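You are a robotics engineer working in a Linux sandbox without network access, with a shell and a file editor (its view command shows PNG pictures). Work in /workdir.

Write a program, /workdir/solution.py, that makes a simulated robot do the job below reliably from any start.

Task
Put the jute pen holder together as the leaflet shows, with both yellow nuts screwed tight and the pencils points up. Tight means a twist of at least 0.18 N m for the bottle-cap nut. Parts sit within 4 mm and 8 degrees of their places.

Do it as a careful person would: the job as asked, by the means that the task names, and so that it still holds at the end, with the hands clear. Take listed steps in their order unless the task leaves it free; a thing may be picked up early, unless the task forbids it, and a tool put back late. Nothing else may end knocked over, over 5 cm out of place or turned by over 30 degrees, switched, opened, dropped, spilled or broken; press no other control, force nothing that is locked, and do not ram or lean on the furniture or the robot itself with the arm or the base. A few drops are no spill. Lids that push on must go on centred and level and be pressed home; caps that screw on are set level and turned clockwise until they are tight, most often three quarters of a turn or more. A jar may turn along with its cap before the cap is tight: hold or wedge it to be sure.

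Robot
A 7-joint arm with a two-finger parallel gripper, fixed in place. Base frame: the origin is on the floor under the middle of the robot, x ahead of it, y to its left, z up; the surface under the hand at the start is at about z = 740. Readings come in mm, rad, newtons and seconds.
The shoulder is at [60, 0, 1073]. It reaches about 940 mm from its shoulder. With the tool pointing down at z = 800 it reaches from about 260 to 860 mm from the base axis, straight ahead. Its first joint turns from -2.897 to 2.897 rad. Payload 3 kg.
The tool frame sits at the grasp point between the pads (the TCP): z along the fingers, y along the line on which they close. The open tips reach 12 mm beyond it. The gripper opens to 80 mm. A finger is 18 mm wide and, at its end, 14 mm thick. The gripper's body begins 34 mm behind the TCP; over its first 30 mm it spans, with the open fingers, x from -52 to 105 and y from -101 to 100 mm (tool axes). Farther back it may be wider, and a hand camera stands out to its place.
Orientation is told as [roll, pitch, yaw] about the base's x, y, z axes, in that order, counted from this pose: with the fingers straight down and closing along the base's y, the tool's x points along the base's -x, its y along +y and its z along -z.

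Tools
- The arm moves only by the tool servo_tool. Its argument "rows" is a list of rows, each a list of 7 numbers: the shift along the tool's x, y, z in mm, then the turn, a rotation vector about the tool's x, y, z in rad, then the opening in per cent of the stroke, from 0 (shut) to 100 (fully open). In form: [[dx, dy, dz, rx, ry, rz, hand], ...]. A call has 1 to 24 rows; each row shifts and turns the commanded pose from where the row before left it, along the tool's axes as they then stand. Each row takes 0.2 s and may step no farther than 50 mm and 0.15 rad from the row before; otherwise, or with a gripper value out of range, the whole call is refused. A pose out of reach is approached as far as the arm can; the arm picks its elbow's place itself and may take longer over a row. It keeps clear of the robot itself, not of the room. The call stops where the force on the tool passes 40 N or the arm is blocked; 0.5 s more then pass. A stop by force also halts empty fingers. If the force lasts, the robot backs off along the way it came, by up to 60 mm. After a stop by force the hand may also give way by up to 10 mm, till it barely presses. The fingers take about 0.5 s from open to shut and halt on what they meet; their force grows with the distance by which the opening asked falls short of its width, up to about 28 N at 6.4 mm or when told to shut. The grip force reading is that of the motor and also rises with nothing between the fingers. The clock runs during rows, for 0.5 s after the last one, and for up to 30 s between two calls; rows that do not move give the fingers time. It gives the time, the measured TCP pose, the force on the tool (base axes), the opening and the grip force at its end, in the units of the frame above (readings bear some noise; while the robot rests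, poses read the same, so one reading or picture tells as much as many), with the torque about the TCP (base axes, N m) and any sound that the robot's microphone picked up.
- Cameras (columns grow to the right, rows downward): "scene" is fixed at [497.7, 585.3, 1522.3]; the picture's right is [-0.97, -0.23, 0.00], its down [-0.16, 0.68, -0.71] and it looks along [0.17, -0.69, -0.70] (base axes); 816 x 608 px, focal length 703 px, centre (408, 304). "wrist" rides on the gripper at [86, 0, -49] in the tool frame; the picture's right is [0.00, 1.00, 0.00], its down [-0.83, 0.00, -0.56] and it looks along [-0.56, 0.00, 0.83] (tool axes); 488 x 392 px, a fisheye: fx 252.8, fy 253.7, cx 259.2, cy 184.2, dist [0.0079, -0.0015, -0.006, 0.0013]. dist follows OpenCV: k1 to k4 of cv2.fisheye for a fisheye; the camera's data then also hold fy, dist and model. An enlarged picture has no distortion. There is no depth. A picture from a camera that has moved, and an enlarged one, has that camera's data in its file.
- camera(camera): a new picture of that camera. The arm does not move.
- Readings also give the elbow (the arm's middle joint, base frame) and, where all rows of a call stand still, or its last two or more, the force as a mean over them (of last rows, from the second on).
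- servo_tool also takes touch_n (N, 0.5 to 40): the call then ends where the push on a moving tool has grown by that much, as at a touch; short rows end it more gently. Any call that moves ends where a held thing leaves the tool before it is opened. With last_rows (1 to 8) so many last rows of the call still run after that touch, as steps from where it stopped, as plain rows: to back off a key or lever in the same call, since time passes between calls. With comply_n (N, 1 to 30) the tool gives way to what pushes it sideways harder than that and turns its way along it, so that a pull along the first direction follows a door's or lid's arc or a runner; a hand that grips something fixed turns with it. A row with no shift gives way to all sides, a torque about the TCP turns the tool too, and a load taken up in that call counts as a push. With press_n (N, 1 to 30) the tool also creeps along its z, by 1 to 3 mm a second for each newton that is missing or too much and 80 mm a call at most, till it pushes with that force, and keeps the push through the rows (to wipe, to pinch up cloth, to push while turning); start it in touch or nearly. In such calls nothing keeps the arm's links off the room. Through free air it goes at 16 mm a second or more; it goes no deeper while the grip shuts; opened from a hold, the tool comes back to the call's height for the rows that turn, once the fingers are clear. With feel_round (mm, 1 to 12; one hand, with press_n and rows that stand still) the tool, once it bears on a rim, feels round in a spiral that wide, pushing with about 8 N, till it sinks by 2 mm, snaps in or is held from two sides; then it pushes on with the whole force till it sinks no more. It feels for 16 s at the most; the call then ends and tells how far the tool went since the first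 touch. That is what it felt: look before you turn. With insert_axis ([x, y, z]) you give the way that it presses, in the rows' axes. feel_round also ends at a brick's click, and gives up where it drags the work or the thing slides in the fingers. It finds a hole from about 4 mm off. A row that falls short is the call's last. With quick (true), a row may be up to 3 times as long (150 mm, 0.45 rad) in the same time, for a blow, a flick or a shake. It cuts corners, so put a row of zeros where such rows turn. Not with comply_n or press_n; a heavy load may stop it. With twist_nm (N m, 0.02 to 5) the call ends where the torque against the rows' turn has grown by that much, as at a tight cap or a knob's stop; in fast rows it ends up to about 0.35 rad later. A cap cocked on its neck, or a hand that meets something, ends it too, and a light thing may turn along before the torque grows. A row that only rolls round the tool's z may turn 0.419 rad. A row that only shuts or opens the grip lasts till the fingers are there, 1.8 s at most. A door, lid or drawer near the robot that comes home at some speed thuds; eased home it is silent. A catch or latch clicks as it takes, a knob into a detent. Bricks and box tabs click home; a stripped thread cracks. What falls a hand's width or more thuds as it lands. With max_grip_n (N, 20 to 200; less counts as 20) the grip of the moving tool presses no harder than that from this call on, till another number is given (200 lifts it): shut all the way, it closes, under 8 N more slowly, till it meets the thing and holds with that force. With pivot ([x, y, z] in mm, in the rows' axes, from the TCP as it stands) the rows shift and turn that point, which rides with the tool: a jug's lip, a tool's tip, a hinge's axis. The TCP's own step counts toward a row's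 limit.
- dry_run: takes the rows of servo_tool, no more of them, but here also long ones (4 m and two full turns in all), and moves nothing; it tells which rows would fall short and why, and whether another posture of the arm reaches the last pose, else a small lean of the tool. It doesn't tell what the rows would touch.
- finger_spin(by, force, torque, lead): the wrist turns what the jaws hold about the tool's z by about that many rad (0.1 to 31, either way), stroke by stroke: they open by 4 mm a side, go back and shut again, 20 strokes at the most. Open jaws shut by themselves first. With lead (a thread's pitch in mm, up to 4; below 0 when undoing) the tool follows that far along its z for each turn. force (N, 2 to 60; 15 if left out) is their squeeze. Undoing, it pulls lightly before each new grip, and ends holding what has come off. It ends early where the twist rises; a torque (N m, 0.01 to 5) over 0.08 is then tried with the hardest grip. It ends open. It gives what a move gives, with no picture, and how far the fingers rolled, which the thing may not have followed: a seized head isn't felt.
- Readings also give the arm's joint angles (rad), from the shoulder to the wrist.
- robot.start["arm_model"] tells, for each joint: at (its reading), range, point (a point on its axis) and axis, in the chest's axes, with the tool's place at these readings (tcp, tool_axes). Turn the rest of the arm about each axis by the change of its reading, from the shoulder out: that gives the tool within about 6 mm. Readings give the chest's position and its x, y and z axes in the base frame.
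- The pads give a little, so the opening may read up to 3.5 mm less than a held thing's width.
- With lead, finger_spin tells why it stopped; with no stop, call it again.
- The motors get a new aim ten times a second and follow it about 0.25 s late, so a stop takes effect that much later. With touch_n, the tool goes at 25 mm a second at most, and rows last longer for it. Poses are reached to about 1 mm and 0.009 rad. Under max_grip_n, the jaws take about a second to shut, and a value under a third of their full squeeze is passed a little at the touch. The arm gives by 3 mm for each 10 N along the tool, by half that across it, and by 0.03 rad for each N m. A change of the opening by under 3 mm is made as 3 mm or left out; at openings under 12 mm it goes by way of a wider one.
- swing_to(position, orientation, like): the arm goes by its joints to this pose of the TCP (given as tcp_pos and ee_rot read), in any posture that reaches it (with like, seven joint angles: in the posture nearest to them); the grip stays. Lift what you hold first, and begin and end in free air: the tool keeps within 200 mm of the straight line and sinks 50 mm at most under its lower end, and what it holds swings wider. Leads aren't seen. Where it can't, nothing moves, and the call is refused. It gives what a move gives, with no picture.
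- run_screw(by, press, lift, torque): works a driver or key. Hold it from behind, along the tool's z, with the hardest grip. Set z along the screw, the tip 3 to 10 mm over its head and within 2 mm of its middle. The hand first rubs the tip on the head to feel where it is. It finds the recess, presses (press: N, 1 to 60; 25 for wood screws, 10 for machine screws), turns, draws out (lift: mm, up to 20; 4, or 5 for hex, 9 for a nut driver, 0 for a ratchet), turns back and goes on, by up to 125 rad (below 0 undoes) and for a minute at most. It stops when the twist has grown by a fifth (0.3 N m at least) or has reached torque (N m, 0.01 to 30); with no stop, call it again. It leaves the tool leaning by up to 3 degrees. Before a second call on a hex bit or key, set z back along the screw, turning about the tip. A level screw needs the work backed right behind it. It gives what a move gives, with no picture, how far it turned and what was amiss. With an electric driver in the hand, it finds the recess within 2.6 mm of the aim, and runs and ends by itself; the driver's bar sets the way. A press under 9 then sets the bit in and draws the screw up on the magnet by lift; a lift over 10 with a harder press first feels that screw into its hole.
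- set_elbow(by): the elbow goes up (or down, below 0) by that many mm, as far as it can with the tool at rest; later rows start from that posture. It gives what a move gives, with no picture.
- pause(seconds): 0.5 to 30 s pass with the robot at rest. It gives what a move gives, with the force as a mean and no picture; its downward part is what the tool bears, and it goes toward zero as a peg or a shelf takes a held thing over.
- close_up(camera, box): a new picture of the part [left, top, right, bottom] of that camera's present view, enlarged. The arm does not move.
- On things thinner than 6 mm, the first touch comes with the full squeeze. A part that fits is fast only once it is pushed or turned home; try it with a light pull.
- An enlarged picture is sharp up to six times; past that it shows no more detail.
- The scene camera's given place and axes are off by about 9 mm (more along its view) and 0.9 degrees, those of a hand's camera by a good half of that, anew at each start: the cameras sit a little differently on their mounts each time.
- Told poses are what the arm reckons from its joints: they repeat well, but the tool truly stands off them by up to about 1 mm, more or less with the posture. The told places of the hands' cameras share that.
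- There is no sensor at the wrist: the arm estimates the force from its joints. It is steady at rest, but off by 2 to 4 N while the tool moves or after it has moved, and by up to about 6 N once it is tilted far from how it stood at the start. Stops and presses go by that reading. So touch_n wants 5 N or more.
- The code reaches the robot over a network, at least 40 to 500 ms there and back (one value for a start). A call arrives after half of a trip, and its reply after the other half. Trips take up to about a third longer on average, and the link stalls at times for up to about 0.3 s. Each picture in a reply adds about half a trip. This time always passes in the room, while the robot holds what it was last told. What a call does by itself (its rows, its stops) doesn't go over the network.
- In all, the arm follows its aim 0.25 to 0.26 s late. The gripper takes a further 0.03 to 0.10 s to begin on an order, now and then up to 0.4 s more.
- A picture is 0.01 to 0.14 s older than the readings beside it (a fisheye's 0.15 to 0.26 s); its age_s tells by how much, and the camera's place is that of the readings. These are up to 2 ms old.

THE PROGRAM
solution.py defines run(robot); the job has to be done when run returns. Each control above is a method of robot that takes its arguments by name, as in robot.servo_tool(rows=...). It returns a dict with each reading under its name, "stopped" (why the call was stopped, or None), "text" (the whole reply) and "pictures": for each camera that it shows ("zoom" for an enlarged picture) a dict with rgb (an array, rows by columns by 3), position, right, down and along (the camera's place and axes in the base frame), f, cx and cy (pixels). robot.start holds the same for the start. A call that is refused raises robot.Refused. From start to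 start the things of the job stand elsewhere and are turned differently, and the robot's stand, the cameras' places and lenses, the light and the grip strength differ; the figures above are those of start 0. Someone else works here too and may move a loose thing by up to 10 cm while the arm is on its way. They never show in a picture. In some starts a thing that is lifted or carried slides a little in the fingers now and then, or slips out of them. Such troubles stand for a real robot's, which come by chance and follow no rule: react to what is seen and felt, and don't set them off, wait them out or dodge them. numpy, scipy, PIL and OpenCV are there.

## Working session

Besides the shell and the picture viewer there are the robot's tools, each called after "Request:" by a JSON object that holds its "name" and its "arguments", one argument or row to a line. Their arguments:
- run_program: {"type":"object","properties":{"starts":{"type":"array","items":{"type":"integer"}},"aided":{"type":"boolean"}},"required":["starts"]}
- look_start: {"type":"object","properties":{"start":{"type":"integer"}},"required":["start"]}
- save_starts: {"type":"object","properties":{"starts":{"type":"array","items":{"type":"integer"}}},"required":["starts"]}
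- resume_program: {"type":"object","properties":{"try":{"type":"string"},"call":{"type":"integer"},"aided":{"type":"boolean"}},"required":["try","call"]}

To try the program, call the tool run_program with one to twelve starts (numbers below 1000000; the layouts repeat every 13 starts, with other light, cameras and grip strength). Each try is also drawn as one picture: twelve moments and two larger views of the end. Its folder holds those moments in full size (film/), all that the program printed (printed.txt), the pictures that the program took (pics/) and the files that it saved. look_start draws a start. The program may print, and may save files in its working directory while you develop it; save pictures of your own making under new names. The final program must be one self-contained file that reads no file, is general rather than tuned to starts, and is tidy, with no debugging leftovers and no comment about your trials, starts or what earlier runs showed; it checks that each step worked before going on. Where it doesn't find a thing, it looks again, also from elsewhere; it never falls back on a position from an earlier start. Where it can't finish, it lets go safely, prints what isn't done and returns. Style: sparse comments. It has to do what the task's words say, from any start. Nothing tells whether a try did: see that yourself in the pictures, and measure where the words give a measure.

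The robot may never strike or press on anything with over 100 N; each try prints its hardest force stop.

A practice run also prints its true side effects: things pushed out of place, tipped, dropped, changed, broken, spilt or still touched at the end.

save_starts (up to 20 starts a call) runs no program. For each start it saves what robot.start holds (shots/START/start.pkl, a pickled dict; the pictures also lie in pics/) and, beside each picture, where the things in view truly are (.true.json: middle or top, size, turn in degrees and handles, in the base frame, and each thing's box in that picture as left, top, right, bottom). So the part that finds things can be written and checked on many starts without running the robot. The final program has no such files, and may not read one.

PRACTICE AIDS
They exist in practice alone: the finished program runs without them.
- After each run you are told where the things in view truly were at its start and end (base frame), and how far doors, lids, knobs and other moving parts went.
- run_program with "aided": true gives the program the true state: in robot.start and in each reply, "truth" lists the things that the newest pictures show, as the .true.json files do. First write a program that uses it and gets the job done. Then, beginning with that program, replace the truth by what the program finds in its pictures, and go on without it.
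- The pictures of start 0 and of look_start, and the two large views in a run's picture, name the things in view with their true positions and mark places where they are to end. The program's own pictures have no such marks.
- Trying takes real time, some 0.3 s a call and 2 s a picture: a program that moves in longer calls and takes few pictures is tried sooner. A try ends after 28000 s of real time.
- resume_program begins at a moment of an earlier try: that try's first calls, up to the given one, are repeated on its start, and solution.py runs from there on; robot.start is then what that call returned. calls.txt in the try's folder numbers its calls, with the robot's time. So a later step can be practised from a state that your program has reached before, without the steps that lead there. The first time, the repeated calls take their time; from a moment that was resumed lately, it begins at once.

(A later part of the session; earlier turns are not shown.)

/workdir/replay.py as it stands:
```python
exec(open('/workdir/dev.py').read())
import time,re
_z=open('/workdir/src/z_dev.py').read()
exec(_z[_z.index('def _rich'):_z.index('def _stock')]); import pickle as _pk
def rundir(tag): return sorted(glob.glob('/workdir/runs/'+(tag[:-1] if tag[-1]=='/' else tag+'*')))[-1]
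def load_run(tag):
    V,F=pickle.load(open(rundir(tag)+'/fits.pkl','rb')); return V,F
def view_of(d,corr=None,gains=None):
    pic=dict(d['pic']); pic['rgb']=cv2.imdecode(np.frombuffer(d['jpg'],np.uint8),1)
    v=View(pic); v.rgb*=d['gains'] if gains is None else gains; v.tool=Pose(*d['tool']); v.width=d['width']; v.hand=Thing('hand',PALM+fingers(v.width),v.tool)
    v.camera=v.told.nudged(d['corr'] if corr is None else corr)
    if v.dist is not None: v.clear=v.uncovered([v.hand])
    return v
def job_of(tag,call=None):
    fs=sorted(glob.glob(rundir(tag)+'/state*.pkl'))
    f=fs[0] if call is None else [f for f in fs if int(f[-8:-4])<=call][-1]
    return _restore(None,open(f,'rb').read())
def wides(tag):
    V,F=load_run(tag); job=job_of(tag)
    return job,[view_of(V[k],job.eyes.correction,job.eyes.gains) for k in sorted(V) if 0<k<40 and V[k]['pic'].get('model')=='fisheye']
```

View /workdir/v/a.png

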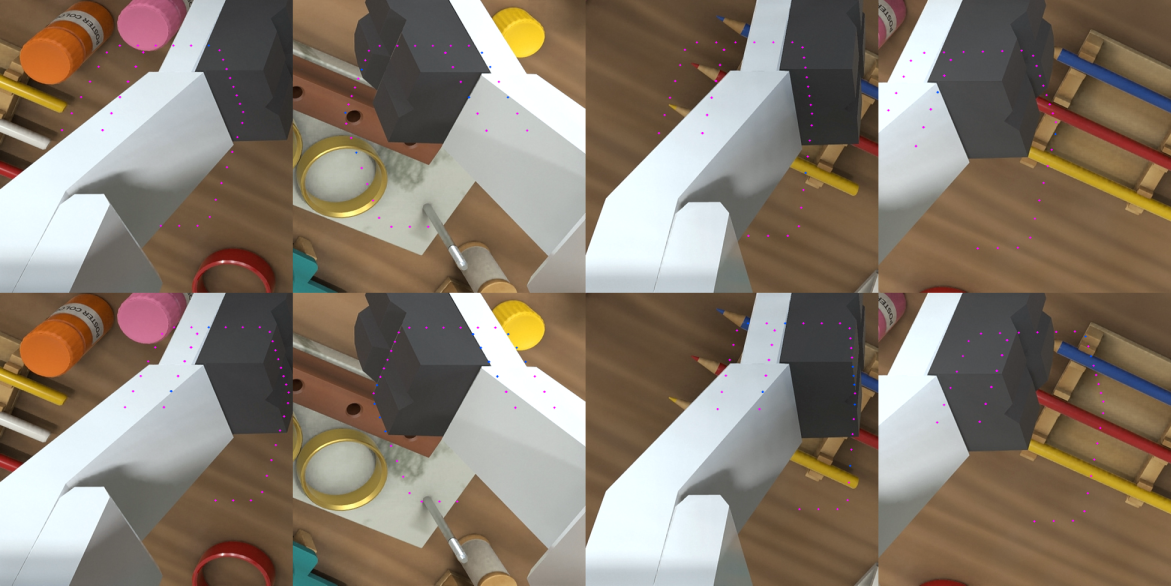

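```bash
cd /workdir && ls && wc -l src/*.py && cat t_110.py
```

```text
an.py
b_conf.py
build.sh
cal.pkl
conf.pkl
dev.py
e1.py
e2.py
e3.py
e4.py
e5.py
e6.py
exp0.py
exp1.py
exp2.py
exp3.py
false.pkl
final_v1.py
frames.pkl
g_conf.py
im2.py
ims.py
layouts.pkl
light.pkl
mk_conf.py
mock.py
mont.py
pics
r0.pkl
r0h.pkl
r1.pkl
r1h.pkl
r2.pkl
replay.py
runs
s_conf.py
shots
solution.py
src
src_bak1
src_bak2
src_bak3
src_bak4
src_bak5
src_bak6
src_bak7
src_bak8
src_bak9
start0
sub.py
survey_load.py
survey_load2.py
t1.py
t_110.py
t_cal.py
t_cal2.py
t_clut.py
t_col.py
t_det.py
t_dim.py
t_dim2.py
t_div.py
t_div2.py
t_drag.py
t_drag2.py
t_dry.py
t_exit.py
t_false.py
t_fb.py
t_fing.py
t_free.py
t_hand.py
t_hit.py
t_leaf.py
t_lie.py
t_light.py
t_map.py
t_marg.py
t_plan.py
t_reel.py
t_route.py
t_srch.py
t_stock.py
t_top.py
t_tum.py
t_tw.py
t_wb.py
t_x.py
t_y.py
tab.py
tl.py
v
v_conf.py
wb.pkl
wd.py
x1.py
x_base.py
x_div.py
x_drag.py
x_drop.py
x_drop2.py
x_lay.py
x_leaf.py
x_one.py
x_str.py
x_str2.py
x_tmp.py
x_two.py
   178 src/a_core.py
    65 src/b_view.py
   137 src/c_solid.py
    85 src/d_parts.py
   216 src/e_fit.py
   142 src/f_arm.py
   140 src/g_chart.py
    88 src/g_world.py
   316 src/h_plan.py
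   146 src/i_move.py
   402 src/j_scout.py
   548 src/k_job.py
   168 src/z_dev.py
  2631 total
exec(open('/workdir/replay.py').read())
import os
V,F=load_run('043_start110/')
ks=[k for k in sorted(V) if V[k]['pic'].get('model')!='fisheye'][:4]
views=[view_of(V[k]) for k in ks]
for r in (9,14,20):
    t=time.time(); x,s=fit([Scout.finger_sight(v) for v in views],[7,7,7,.003,.003,.003],grid(6,i0=(r,.75),i1=(r,.75),i2=(r,1.5)),(1.5,.8)); print(r,x,s,time.time()-t)
mont([cv2.resize(draw(v,v.told.nudged(y),Thing('f',fingers(v.width,True),v.tool)),(488,488)) for y in (0*x,x) for v in views],'v/a.png',4,.6)
C=[]
for d in sorted(glob.glob('runs/0[1-4]*_start*')):
    fs=sorted(glob.glob(d+'/state00*.pkl'))
    if fs:
        try: C.append(pickle.load(open(fs[0],'rb'))['eyes']['correction'])
        except Exception as e: pass
C=np.unique(np.array(C).round(3),axis=0); print(len(C),C.mean(0),C.std(0),np.abs(C).max(0))
```

```bash
cd /workdir && cat src/a_core.py src/b_view.py src/c_solid.py
```

```text
"""Assembles the jute pen holder: cans, reels, yoke, nuts, bangles, dividers, pencils."""
import functools
import itertools

import cv2
import numpy as np
from scipy import ndimage
from scipy.spatial import cKDTree
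from scipy.spatial.transform import Rotation

EX, EY, EZ = np.eye(3)
DOWN = np.diag([-1.0, 1.0, -1.0])
DEG = np.pi / 180


class Setback(Exception):
    """Something went wrong that another attempt may put right."""


# ---------------------------------------------------------------- geometry

def unit(v):
    v = np.asarray(v, float)
    return v / np.maximum(np.linalg.norm(v, axis=-1, keepdims=True), 1e-12)


def wrap(angle):
    return (angle + np.pi) % (2 * np.pi) - np.pi


def rot(vector):
    x, y, z = vector
    angle = (x * x + y * y + z * z) ** 0.5
    if angle < 1e-12:
        return np.eye(3)
    k = np.array([[0, -z, y], [z, 0, -x], [-y, x, 0]]) / angle
    return np.eye(3) + np.sin(angle) * k + (1 - np.cos(angle)) * (k @ k)


def rotvec(matrix):
    return Rotation.from_matrix(matrix).as_rotvec()


def angle_between(a, b):
    return np.linalg.norm(rotvec(a.R.T @ b.R))


class Pose:
    def __init__(self, p=(0, 0, 0), R=None):
        self.p = np.array(p, float)
        self.R = np.eye(3) if R is None else np.array(R, float)

    def __mul__(self, other):
        return Pose(self.p + self.R @ other.p, self.R @ other.R)

    def __call__(self, points):
        return np.asarray(points, float) @ self.R.T + self.p

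    def inv(self):
        return Pose(-self.R.T @ self.p, self.R.T)

    def coordinates(self, points):
        """The x, y and z of points in this frame."""
        return [points @ axis - self.p @ axis for axis in self.R.T]

    def moved(self, shift):
        return Pose(self.p + shift, self.R)

    def up(self, height):
        return self.moved(EZ * height)

    def turned(self, angle, about):
        turn = rot(EZ * angle)
        return Pose(about + turn @ (self.p - about), turn @ self.R)

    def nudged(self, d):
        return self * Pose(d[:3], rot(d[3:6]))

    @property
    def yaw(self):
        return np.arctan2(self.R[1, 0], self.R[0, 0])

    @property
    def lean(self):
        return np.arccos(np.clip(abs(self.R[2, 2]), 0, 1))


def flat(x, y, z, yaw=0.0):
    return Pose((x, y, z), rot(EZ * yaw))


def tool_axes(yaw, tilt=0.0, roll=0.0):
    """Fingers down; a positive tilt lowers the camera's side."""
    return rot(EZ * yaw) @ rot(-EY * tilt) @ rot(EX * roll) @ DOWN


def reading_pose(reading):
    return Pose(reading["tcp_pos"], Rotation.from_euler("xyz", reading["ee_rot"]).as_matrix() @ DOWN)


# ---------------------------------------------------------------- kinematics

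ARM_STRETCHED, ARM_FOLDED, ARM_RADIUS, WRIST_OFFSET, WRIST_LENGTH = 719, 235, 62, 88, 207


class Kinematics:
    def __init__(self, start):
        model = start["arm_model"]
        chest = Pose(start["chest position"], np.array(start["chest axes"]).T)
        self.at = np.array(model["at"])
        self.range = np.array(model["range"])
        self.range[3, 0] = 0.45
        self.points = chest(model["point"])
        self.axes = unit(np.array(model["axis"]) @ chest.R.T)
        self.tool = reading_pose(start)
        self.shoulder = self.points[0]

    def forward(self, q):
        """The tool's pose and each joint's point and axis."""
        R, t = np.eye(3), np.zeros(3)
        points, axes = np.empty((7, 3)), np.empty((7, 3))
        for i in range(7):
            points[i], axes[i] = R @ self.points[i] + t, R @ self.axes[i]
            turn = rot(self.axes[i] * (q[i] - self.at[i]))
            t = t + R @ (self.points[i] - turn @ self.points[i])
            R = R @ turn
        return Pose(t, R) * self.tool, points, axes

    def solve(self, goal, q, margin=0.04, steps=40):
        """Joint angles near q that reach the goal, or None."""
        q = np.array(q, float)
        low, high = self.range[:, 0] + margin, self.range[:, 1] - margin
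        for _ in range(steps):
            pose, points, axes = self.forward(q)
            error = np.r_[(goal.p - pose.p) / 300, rotvec(goal.R @ pose.R.T)]
            if np.abs(error).max() < 1e-3:
                return q
            jacobian = np.vstack([np.cross(axes, pose.p - points).T / 300, axes.T])
            free = np.ones(7, bool)
            for _ in range(3):
                part = jacobian * free
                step = part.T @ np.linalg.solve(part @ part.T + 1e-3 * np.eye(6), error)
                stuck = ((q <= low) & (step < 0)) | ((q >= high) & (step > 0))
                if not stuck.any():
                    break
                free &= ~stuck
            q = np.clip(q + step * min(1, 0.4 / max(np.abs(step).max(), 1e-9)), low, high)
        return None

    def azimuth(self, point):
        return np.arctan2(point[1] - self.shoulder[1], point[0] - self.shoulder[0])

    def slack(self, goal):
        """How much farther (mm) the arm could stretch or fold at this pose."""
        x, y, z = goal.inv()(self.shoulder)
        length = np.hypot(np.hypot(x, y) - WRIST_OFFSET, z + WRIST_LENGTH)
        return min(ARM_STRETCHED - length, length - ARM_FOLDED)

    def posture(self, goal):
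        """Joint angles with the elbow up that reach the goal, or None."""
        if self.slack(goal) < 0:
            return None
        azimuth = self.azimuth(goal((0, 0, -WRIST_LENGTH)))
        roll = wrap(azimuth - np.arctan2(-goal.R[0, 1], goal.R[1, 1]) + 0.78) - 0.78
        return self.solve(goal, [azimuth, 0, 0, 2.1, 0, 1.0, np.clip(roll, -3.5, 1.95)])

    def strain(self, q):
        """Grows as a joint nears its limit or the wrist straightens."""
        room = np.minimum(q - self.range[:, 0], self.range[:, 1] - q)
        return 8 * np.maximum(0, 0.25 - np.delete(room, 3)).sum() + 4 * max(0, 0.35 - abs(q[5]))

    def limbs(self, q):
        """Middles of balls that cover elbow, forearm and wrist."""
        tool, points, axes = self.forward(q)
        elbow, wrist = points[3], points[5]
        return np.vstack([np.linspace(elbow, wrist, 5), elbow + np.outer(SIDES, 60 * axes[3]),
                          np.linspace((elbow + wrist) / 2 + 50 * axes[5], wrist + 72 * axes[5], 3),
                          tool([(0, 0, -200), (0, 0, -250)])])


# ---------------------------------------------------------------- pictures

class View:
    """A picture, the camera's told pose and, for the wrist camera, the tool's pose."""

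    def __init__(self, picture, mount=None, width=None):
        self.rgb = np.asarray(picture["rgb"])[..., :3].astype(np.float32)
        u, _, vt = np.linalg.svd(np.array([picture["right"], picture["down"], picture["along"]]).T)
        self.told = Pose(picture["position"], u @ vt)
        self.camera = self.told
        self.tool = self.told * mount.inv() if mount else None
        self.width = width
        self.f = np.array([picture["f"], picture.get("fy", picture["f"])])
        self.centre = np.array([picture["cx"], picture["cy"]])
        self.dist = picture.get("dist") if picture.get("model") == "fisheye" else None

    def pixels(self, local):
        """Pixel coordinates of points given in the camera's axes."""
        if self.dist is None:
            xy = local[..., :2] / np.maximum(local[..., 2:], 1e-3)
        else:
            r = np.maximum(np.linalg.norm(local[..., :2], axis=-1, keepdims=True), 1e-9)
            t = np.arctan2(r, local[..., 2:])
            xy = local[..., :2] / r * t * np.polyval([*self.dist[::-1], 1], t * t)
        return xy * self.f + self.centre - 0.5

    def project(self, points, camera=None):
        camera = camera or self.camera
        return self.pixels((np.asarray(points, float) - camera.p) @ camera.R)

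    def rays(self, uv):
        """Directions of pixels in the camera's axes."""
        xy = (uv + 0.5 - self.centre) / self.f
        if self.dist is None:
            return unit(np.column_stack([xy, np.ones(len(xy))]))
        r = np.maximum(np.linalg.norm(xy, axis=1), 1e-9)
        t = np.linspace(0, 1.5, 200)
        t = np.interp(r, t * np.polyval([*self.dist[::-1], 1], t * t), t)
        return np.column_stack([xy / r[:, None] * np.sin(t)[:, None], np.cos(t)])

    def render(self, things):
        """Depth and paint of these things at every third pixel."""
        h, w = self.rgb.shape[:2]
        uv = np.mgrid[1:h:3, 1:w:3][::-1]
        rays = self.rays(uv.reshape(2, -1).T)
        depth, paint, _ = cast(things, self.camera.p, rays @ self.camera.R.T)
        return np.where(rays[:, 2] > 0.5, depth, 0).reshape(uv.shape[1:]), paint.reshape(uv.shape[1:])

    def uncovered(self, things, spare=1):
        """Which pixels show none of these things."""
        free = ndimage.minimum_filter(np.isinf(self.render(things)[0]), 2 * spare + 1)
        return cv2.resize(free.astype(np.uint8), self.rgb.shape[1::-1], interpolation=cv2.INTER_NEAREST) > 0

    def inside(self, uv, border=1):
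        h, w = self.rgb.shape[:2]
        u, v = uv[..., 0], uv[..., 1]
        return (u >= border) & (v >= border) & (u <= w - 1 - border) & (v <= h - 1 - border)

    def sample(self, uv, image=None):
        image = self.rgb if image is None else image
        grid = np.clip(uv, -1e4, 1e4).astype(np.float32).reshape(-1, uv.shape[-2], 2)
        out = cv2.remap(image, grid, None, cv2.INTER_LINEAR, borderMode=cv2.BORDER_REPLICATE)
        return out.reshape(uv.shape[:-1] + image.shape[2:])


# ---------------------------------------------------------------- solids

class Solid:
    """A box or an upright cylinder of one paint, perhaps with holes."""

    def __init__(self, round_, pose, half, paint, holes=()):
        self.round, self.pose, self.half = round_, pose, np.array(half, float)
        self.paint, self.holes = paint, holes

    def squashed(self, factor):
        return Solid(self.round, self.pose, self.half * (1, factor, 1), self.paint,
                     [hole.squashed(factor) for hole in self.holes])

    def span(self, origin, rays):
        """Where rays enter and leave it."""
        o, d = (origin - self.pose.p) @ self.pose.R, rays @ self.pose.R
        d = np.where(np.abs(d) < 1e-9, 1e-9, d)
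        a, b = (-self.half - o) / d, (self.half - o) / d
        enter, leave = np.minimum(a, b).max(1), np.maximum(a, b).min(1)
        if self.round:
            o, d = o[:2] / self.half[:2], d[:, :2] / self.half[:2]
            dd = (d ** 2).sum(1)
            middle = -(d @ o) / dd
            square = middle ** 2 - (o @ o - 1) / dd
            root = np.sqrt(np.maximum(square, 0))
            enter = np.where(square > 0, np.maximum(enter, middle - root), np.inf)
            leave = np.minimum(leave, middle + root)
        return enter, leave

    def hit(self, origin, rays):
        """Depth and paint of what rays meet first."""
        enter, leave = self.span(origin, rays)
        paint = np.full(len(rays), self.paint, "U8")
        for hole in self.holes:
            a, b = hole.span(origin, rays)
            through = (a <= enter + 1e-3) & (b > enter)
            enter = np.where(through, b + 1e-3, enter)
            paint[through] = hole.paint
        return np.where((enter < leave) & (enter > 0), enter, np.inf), paint

    def edges(self, eye, step):
        """Points and tangents along its rims and outlines."""
        lines = []
        points, tangents = [], []
        if self.round:
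            a, b, h = self.half
            angles = np.linspace(0, 2 * np.pi, max(16, int(2 * np.pi * a / step)), endpoint=False)
            c, s = np.cos(angles), np.sin(angles)
            for z in (-h, h):
                points.append(np.column_stack([a * c, b * s, np.full(len(c), z)]))
                tangents.append(unit(np.column_stack([-a * s, b * c, 0 * c])))
            e = (eye - self.pose.p) @ self.pose.R / self.half
            away = np.hypot(e[0], e[1])
            if away > 1:
                for side in (-1, 1):
                    angle = np.arctan2(e[1], e[0]) + side * np.arccos(1 / away)
                    lines.append((np.array([a * np.cos(angle), b * np.sin(angle), 0]), 2))
        else:
            for axis in range(3):
                for signs in itertools.product((-1, 1), repeat=2):
                    lines.append((np.insert(signs, axis, 0) * self.half, axis))
        for middle, axis in lines:
            n = max(1, int(2 * self.half[axis] / step))
            along = ((np.arange(n) + 0.5) / n * 2 - 1) * self.half[axis]
            points.append(middle + np.outer(along, np.eye(3)[axis]))
            tangents.append(np.tile(np.eye(3)[axis], (n, 1)))
        return self.pose(np.vstack(points)), np.vstack(tangents) @ self.pose.R.T

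    def cloud(self):
        step = 3 if self.half.max() < 140 else 10
        x, y, z = (np.linspace(-h, h, int(2 * h / step) + 2) for h in self.half)
        if self.round:
            r = self.half[0]
            turns = np.linspace(0, 2 * np.pi, int(2 * np.pi * r / step) + 6, endpoint=False)
            polar = [(r, h) for h in z] + [(a, h) for a in np.arange(r - step, 0, -step) for h in z[[0, -1]]]
            points = np.vstack([np.column_stack([a * np.cos(turns), a * np.sin(turns), h + 0 * turns])
                                for a, h in polar])
        else:
            faces = (x[[0, -1]], y, z), (x, y[[0, -1]], z), (x, y, z[[0, -1]])
            points = np.vstack([np.stack(np.meshgrid(*face), -1).reshape(-1, 3) for face in faces])
        points = self.pose(points)
        return points[self.distance(points) < 0.1]

    def distance(self, points):
        x, y, z = np.abs(self.pose.coordinates(points))
        a, b, c = self.half
        gaps = np.array([np.hypot(x, y) - b, z - c] if self.round else [x - a, y - b, z - c])
        distance = np.sqrt((np.maximum(gaps, 0) ** 2).sum(0)) + np.minimum(gaps.max(0), 0)
        for hole in self.holes:
            if hole.half[0] > 15:
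                distance = np.maximum(distance, hole.half[0] - np.hypot(*hole.pose.coordinates(points)[:2]))
        return distance


def box(xs, ys, zs, paint="", holes=()):
    limits = np.array([xs, ys, zs], float)
    return Solid(False, Pose(limits.mean(1)), np.abs(limits[:, 1] - limits[:, 0]) / 2, paint, holes)


def disc(radius, zs, paint="", at=(0, 0), holes=()):
    return Solid(True, Pose((*at, np.mean(zs))), (radius, radius, (zs[1] - zs[0]) / 2), paint, holes)


def tube(outer, inner, zs, paint, at=(0, 0), lining=None):
    return disc(outer, zs, paint, at, [disc(inner, zs, lining or paint, at)])


class Thing:
    def __init__(self, kind, solids, pose):
        self.kind, self.solids, self.pose = kind, solids, pose

    def points(self):
        return self.pose(np.vstack([solid.cloud for solid in self.solids]))

    def at(self, pose):
        return Thing(self.kind, self.solids, pose)

    def distance(self, points):
        local = self.pose.inv()(points)
        return np.min([solid.distance(local) for solid in self.solids], 0)


def cast(things, eye, rays):
    """Depth, paint and owner of what each ray meets first."""
    depth = np.full(len(rays), np.inf)
    paint = np.full(len(rays), "", "U8")
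    owner = np.full(len(rays), -1)
    for i, thing in enumerate(things):
        origin, local = thing.pose.inv()(eye), rays @ thing.pose.R
        for solid in thing.solids:
            d, p = solid.hit(origin, local)
            nearer = d < depth
            depth[nearer], paint[nearer], owner[nearer] = d[nearer], p[nearer], i
    return depth, paint, owner
```

```bash
cd /workdir && cat src/d_parts.py src/e_fit.py
```

```text
# ---------------------------------------------------------------- the kit and the hand (mm)

SIDES = (-1, 1)
SLAB, BLOCK_TOP, COLLAR_TOP, STUD_TOP = 18, 46, 30, 66
ROW, CAN_X, STUD_X, HOLE_Y, HOLE_X = 16, 33, 105, -41, 42
TALL, SHORT, REEL, YOKE, NUT, BANGLE, DIVIDER, EARS, PENCIL = 117, 70, 34, 5, 15, 12, 56, 16, 135


def countersunk(at):
    return disc(5.5, (BLOCK_TOP - 1.25, BLOCK_TOP), "block", at), disc(4.35, (SLAB + 2, BLOCK_TOP - 1.25), "hole", at)


def can(height):
    """Hollow only as far down as there is light enough to see."""
    return [disc(24.9, (1.5, height - 0.8), "twine", holes=[disc(21.1, (height - 14, height - 0.8), "copper")])]


def divider(paint, slot_up):
    thick, middle, top = (-1.9, 1.9), DIVIDER / 2, DIVIDER
    solids = [box((s * 2.5, s * 19.7), thick, (0, top - EARS), paint) for s in SIDES]
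    solids += [box((s * 2.5, s * 25), thick, (top - EARS, top), paint) for s in SIDES]
    return solids + [box((-2.6, 2.6), thick, (0, middle) if slot_up else (middle, top), paint)]


def pencil(paint):
    """Its z runs from the butt to the point."""
    cone = [disc(3.2 - 0.56 * i, (116.5 + 3 * i, 119.5 + 3 * i), "cedar") for i in range(4)]
    return [disc(3.5, (0, 116.5), paint), *cone, disc(0.7, (128.5, PENCIL))]


SHAPES = {
    "base": [
        box((-124.7, 124.7), (-54.8, 54.8), (2.6, SLAB), "marble"),
        box((-61.9, 61.9), (HOLE_Y - 10.8, HOLE_Y + 10.8), (SLAB, BLOCK_TOP), "block",
            [hole for i in (-1, 0, 1) for hole in countersunk((i * HOLE_X, HOLE_Y))]),
        *(tube(29.25, 26.4, (SLAB, COLLAR_TOP - 1.3), "brass", (s * CAN_X, ROW)) for s in SIDES),
        *(disc(2.95, (SLAB, STUD_TOP - 0.8), "steel", (s * STUD_X, ROW)) for s in SIDES)],
    "tall can": can(TALL),
    "short can": can(SHORT),
    "reel": [disc(13.4, (0.2, 3.6), "beech"),
             disc(12.7, (3.6, REEL - 3.8), "thread", holes=[disc(3.6, (5, REEL - 3.8), "hole")]),
             disc(13.4, (REEL - 3.8, REEL - 0.3), "beech", holes=[disc(3.6, (0, REEL - 0.3), "hole")])],
    "yoke": [box((-66, 66), (-34.1, 34.1), (0.8, 4.2), "teal",
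                 [disc(26.35, (0.8, 4.2), "teal", (s * CAN_X, 0)) for s in SIDES]),
             *(box((s * 66, s * 121), (-16.1, 16.1), (0.8, 4.2), "teal",
                   [disc(4.1, (0.8, 4.2), "teal", (s * STUD_X, 0))]) for s in SIDES)],
    "nut": [disc(14.95, (0.3, NUT - 0.8), "yellow"), disc(14.7, (0.29, 0.3), "rim"),
            disc(13.1, (0.28, 0.29), "insert"), disc(3.2, (0.27, 0.28), "hole")],
    "red bangle": [tube(29.85, 26.3, (0.9, BANGLE - 1.1), "red")],
    "green bangle": [tube(29.85, 26.3, (0.9, BANGLE - 1.1), "green")],
    "orange divider": divider("orange", True),
    "blue divider": divider("blue", False),
    "leaflet": [Solid(False, Pose(R=rot(EX * -28.5 * DEG)) * Pose((0, 1, 150)), (211, 1, 150), "paper"),
                box((-211, 211), (150, 230), (0, 120))],
    "cradle": [*(box((s * 55, s * 65), (-34, 34), (0, 16)) for s in SIDES), box((-55, 55), (-7, 7), (0, 6))],
    "divider rack": [box((-30, 30), (-41, 41), (0, 17))],
    "pencil rack": [box((-43, 43), (-51, 51), (0, 4)),
                    *(box((s * 33, s * 43), (-51, 51), (4, 14.5)) for s in SIDES)],
    **{paint + " pencil": pencil(paint) for paint in ("red", "yellow", "blue")},
}


def part(kind, pose):
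    return Thing(kind, SHAPES[kind], pose)


def fingers(opening, painted=False):
    pad, side = ("pad", "finger") if painted else ("", "")
    solids = []
    for s in SIDES:
        y = opening / 2
        solids += [box((-8.5, 8.5), (s * y, s * (y + 9.8)), (-5.5, 10.2), pad),
                   box((-8.5, 8.5), (s * (y + 9.8), s * (y + 14.8)), (-5.5, 10.2), side),
                   box((-10.5, 10.5), (s * (y + 8), s * (y + 20)), (-16, -4.5)),
                   box((-11, 11), (s * (y + 10), s * (y + 26)), (-36, -16))]
    return solids


PALM = [box((-20, 20), (-101, 101), (-50, -34)), box((-25, 25), (-103, 101), (-80, -50)),
        box((-31, 31), (-104, 101), (-112, -80)), box((-52, -28), (-17, 17), (-85, -44))]
CAMERA = [Solid(False, Pose((87, 0, -64), rot(EY * -34 * DEG)), (13, 13, 13), ""),
          Solid(False, Pose((54, 0, -82), rot(EY * -24 * DEG)), (28, 6, 6), "")]
HAND = [*PALM, *CAMERA, disc(45, (-175, -108)), box((-22, 22), (-100, 96), (-152, -112))]


# ---------------------------------------------------------------- fitting outlines

# hue and its tolerance in degrees, least and most saturation
PAINTS = {
    "teal": (177, 20, 0.28, 1.0),
    "green": (105, 45, 0.28, 1.0),
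    "red": (2, 13, 0.46, 1.0),
    "yellow": (49, 11, 0.52, 1.0),
    "orange": (22, 10, 0.64, 1.0),
    "blue": (226, 20, 0.28, 1.0),
    "brass": (48, 9, 0.38, 1.0),
    "block": (18, 9, 0.24, 0.70),
    "copper": (14, 18, 0.72, 1.0),
    "beech": (38, 7, 0.28, 0.62),
    "cedar": (35, 12, 0.15, 0.58),
    "twine": (31, 9, 0.22, 0.60),
    "wood": (31, 6, 0.24, 0.54),
    "marble": (0, 180, 0.0, 0.22),
    "paper": (0, 180, 0.0, 0.20),
    "thread": (0, 180, 0.0, 0.32),
    "insert": (0, 180, 0.0, 0.32),
    "steel": (0, 180, 0.0, 0.28),
    "finger": (0, 180, 0.0, 0.25),
}
WOOD, LAMPLIGHT = np.array([1.0, 0.797, 0.585]), np.array([1.0, 0.91, 0.82], np.float32)
DARK = ("hole", "pad")
CLOSE_TO_WOOD = ("beech", "cedar", "twine")
BLEACHED = ("yellow", "orange", "red", "beech")


def soft(x):
    return 0.5 + 0.5 * np.tanh(x)


def likeness(rgb, paint):
    hue, tolerance, least, most = PAINTS[paint]
    hsv = cv2.cvtColor(np.ascontiguousarray(rgb, np.float32), cv2.COLOR_RGB2HSV)
    glare = soft((rgb[..., 0] - 238) / 8) if paint in BLEACHED else 0
    off = np.abs((hsv[..., 0] - hue - 8 * glare + 180) % 360 - 180)
    like = soft((tolerance + 8 * glare - off) / 2.5) if tolerance < 180 else np.ones_like(off)
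    if least > 0:
        like = like * soft((hsv[..., 1] - least * (1 - 0.45 * glare)) / 0.05)
    if most < 1:
        like = like * soft((most - hsv[..., 1]) / 0.05)
    return like


def white_balance(views, places):
    """Gains that give the table, which is bare at most of these places, its usual tint."""
    pixels = []
    for view in views:
        uv = view.project(places)[None]
        pixels.append(view.sample(uv)[view.inside(uv) & (view.sample(uv, view.clear.astype(np.float32)) > 0.5)])
    pixels = np.vstack(pixels) + 1
    tints = np.log(pixels / pixels[:, :1] / WOOD)[pixels[:, 0] < 250]
    tint = np.median(tints, 0)
    for reach in (0.15, 0.08, 0.08):
        tint = np.median(tints[np.abs(tints - tint).max(1) < reach], 0)
    return np.exp(-tint).astype(np.float32)


def side_score(paint, beyond, near, far):
    """How well colours on the two sides of an edge fit a paint on the near side."""
    if paint in DARK:
        return soft(np.log((far.sum(-1) + 20) / (near.sum(-1) + 20)) / 0.15 - 1)
    if paint not in PAINTS or (paint, beyond) == ("twine", "copper"):
        return np.ones(near.shape[:-1])
    score = 0.05 + 0.95 * likeness(near, paint)
    if not beyond and paint not in CLOSE_TO_WOOD:
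        score = score * (1 - 0.8 * likeness(far, paint))
    return score


class Outline:
    """Points where a thing's paint meets another in one view."""

    def __init__(self, view, camera, thing, others=(), step=2.0):
        self.view = view
        eye = thing.pose.inv()(camera.p)
        shapes = [s for solid in thing.solids if solid.paint for s in (solid, *solid.holes)]
        found = [shape.edges(eye, step) for shape in shapes]
        self.shape = np.concatenate([np.full(len(p), i) for i, (p, _) in enumerate(found)])
        self.points, tangents = (np.vstack(column) for column in zip(*found))
        self.across = unit(np.cross(tangents, self.points - eye))
        uv = view.project(thing.pose(self.points), camera)
        ahead = (thing.pose(self.points) - camera.p) @ camera.R[:, 2] > 10
        tangents = tangents[self.keep(view.inside(uv, 6) & ahead)]

        world, across = thing.pose(self.points), self.across @ thing.pose.R.T
        reach = np.linalg.norm(world - camera.p, axis=1)
        offsets = np.array([-1.0, -0.04, 0.04, 1.0])
        rays = unit(world + offsets[:, None, None] * across - camera.p).reshape(-1, 3)
        depth, paint, owner = (a.reshape(4, -1) for a in cast([thing, *others], camera.p, rays))
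        mine = (owner[1:3] == 0) & (np.abs(depth[1:3] - reach) < 2.5)
        clean = (paint[0] == paint[1]) & (paint[2] == paint[3]) & (paint[1] != paint[2])
        covered = ((owner > 0) & (depth < reach - 2.5)).any(0)
        painted = (mine & (paint[1:3] != "")).any(0)
        self.paints, self.foreign = paint[1:3].T, owner[1:3].T > 0
        tangents = tangents[self.keep(painted & clean & ~covered)]

        self.uv = view.project(thing.pose(self.points), camera)
        self.along = unit(view.project(thing.pose(self.points + 0.1 * tangents), camera) - self.uv)
        outward = (view.project(thing.pose(self.points + 0.1 * self.across), camera) - self.uv) * 10
        self.normal = self.along[:, ::-1] * (1, -1)
        self.scale = (outward * self.normal).sum(1)
        self.normal *= np.sign(self.scale)[:, None]
        self.scale = np.abs(self.scale)

    def keep(self, mask):
        for name in ("points", "across", "shape", "paints", "foreign"):
            if hasattr(self, name):
                setattr(self, name, getattr(self, name)[mask])
        return mask

    def scan(self, reach, taps):
        """Scores each place within reach (mm) across the outline as the edge."""
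        self.pitch = np.maximum(reach * self.scale / taps, 0.7)
        self.taps = taps
        offsets = np.arange(-taps - 3, taps + 4) * self.pitch[:, None]
        line = self.uv[:, None] + offsets[..., None] * self.normal[:, None]
        spread = np.maximum(0.3 * self.scale, 1)[:, None, None] * self.along[:, None]
        colour = np.mean([self.view.sample(line + k * spread) for k in (-1, -0.5, 0, 0.5, 1)], 0)
        slope = ndimage.gaussian_filter1d(colour, 1.1, axis=1, order=1)[:, 3:-3]
        self.slope = np.linalg.norm(slope, axis=-1)
        contrast = self.slope / (colour[:, 3:-3].mean(-1) + 25)
        self.score = contrast / (contrast + 0.04) * self.view.inside(line[:, 3:-3])
        for a, b in set(map(tuple, self.paints)):
            rows = (self.paints == (a, b)).all(1)
            before, after = colour[rows, :-6], colour[rows, 6:]
            for side, fits in enumerate((side_score(a, b, before, after), side_score(b, a, after, before))):
                self.score[rows] *= np.maximum(fits, 0.35 * self.foreign[rows, side, None])

    def match(self, expected, width):
        """Takes the best edge near each expected offset (pixels)."""
        rows = np.arange(len(self.uv))
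        slope = self.slope
        peak = np.zeros(slope.shape, bool)
        peak[:, 1:-1] = (slope[:, 1:-1] >= slope[:, :-2]) & (slope[:, 1:-1] > slope[:, 2:])
        offsets = np.arange(-self.taps, self.taps + 1) * self.pitch[:, None]
        width = np.maximum(width * self.scale, 1.5 * self.pitch)[:, None]
        value = peak * self.score * np.exp(-0.5 * ((offsets - expected[:, None]) / width) ** 2)
        best = np.clip(value.argmax(1), 1, 2 * self.taps - 1)
        a, b, c = (slope[rows, best + k] for k in (-1, 0, 1))
        fine = np.clip(0.5 * (a - c) / np.minimum(a - 2 * b + c, -1e-6), -0.5, 0.5)
        self.offset = offsets[rows, best] + fine * self.pitch
        self.weight = self.score[rows, best] * (value[rows, best] > 0.03)

    def shift(self, camera, pose):
        return ((self.view.project(pose(self.points), camera) - self.uv) * self.normal).sum(1)


class Sight:
    """A thing in a view; place(x) gives the camera's and the thing's pose for parameters x."""

    def __init__(self, view, thing, place, others=(), step=2.0):
        self.view, self.thing, self.place, self.others, self.step = view, thing, place, others, step

    def outline(self, x):
        camera, pose = self.place(x)
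        outline = Outline(self.view, camera, self.thing.at(pose), self.others, self.step)
        nudges = np.eye(len(x)) * 1e-4
        outline.jacobian = np.column_stack([outline.shift(*self.place(x + d)) / 1e-4 for d in nudges])
        return outline


def fit(sights, sigma, trials=None, reaches=(2.5, 1.0), x=None):
    """Parameters that lay the outlines on the pictures' edges, and the share of them that fits."""
    sigma = np.asarray(sigma, float)
    x = np.zeros(len(sigma)) if x is None else np.array(x, float)
    if trials is not None:
        total = np.zeros(len(trials))
        for o in (sight.outline(x) for sight in sights):
            if len(o.uv):
                shifts = trials @ o.jacobian.T
                o.scan(np.percentile(np.abs(shifts / o.scale).max(0), 80) + 1, 30)
                score = ndimage.maximum_filter1d(o.score, 3, axis=1)
                index = np.rint(shifts / o.pitch).astype(int) + o.taps
                valid = (index >= 0) & (index <= 2 * o.taps)
                total += (score[np.arange(len(o.uv)), np.clip(index, 0, 2 * o.taps)] * valid).sum(1)
        x = x + trials[(total * np.exp(-((trials / sigma) ** 2).sum(1) / 60)).argmax()]
    share = 0.0
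    for reach in reaches:
        outlines = [o for o in (sight.outline(x) for sight in sights) if len(o.uv)]
        if sum(len(o.uv) for o in outlines) < 10:
            return x, 0.0
        for o in outlines:
            o.scan(reach, 14)
        scale = np.concatenate([o.scale for o in outlines])
        jacobian = np.vstack([o.jacobian for o in outlines]) / scale[:, None]
        step = np.zeros(len(x))
        for width in reach * np.array([0.7, 0.4, 0.25]):
            for o in outlines:
                o.match(o.jacobian @ step, width)
            offset = np.concatenate([o.offset for o in outlines]) / scale
            weight = np.concatenate([o.weight for o in outlines])
            noise = np.hypot(0.5 * width, 0.4 / scale)
            for _ in range(4):
                error = offset - jacobian @ step
                w = weight / (1 + (error / noise) ** 2) ** 2 / (2 * noise) ** 2
                normal = (jacobian.T * w) @ jacobian + np.diag(sigma ** -2)
                step = np.linalg.solve(normal, jacobian.T @ (w * offset) - x / sigma ** 2)
        x = x + step
        error = offset - jacobian @ step
        share = np.mean(np.clip(weight * 5 - 0.75, 0, 1) * (np.abs(error) < np.hypot(0.4, 0.8 / scale)))
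    return x, float(share)


def grid(size, **axes):
    """Trial parameters: for each index ('i0', ...) a pair of reach and spacing."""
    ranges = [np.zeros(1)] * size
    for name, (reach, spacing) in axes.items():
        n = int(round(reach / spacing))
        ranges[int(name[1:])] = np.arange(-n, n + 1) * spacing
    return np.array(list(itertools.product(*ranges)))
```

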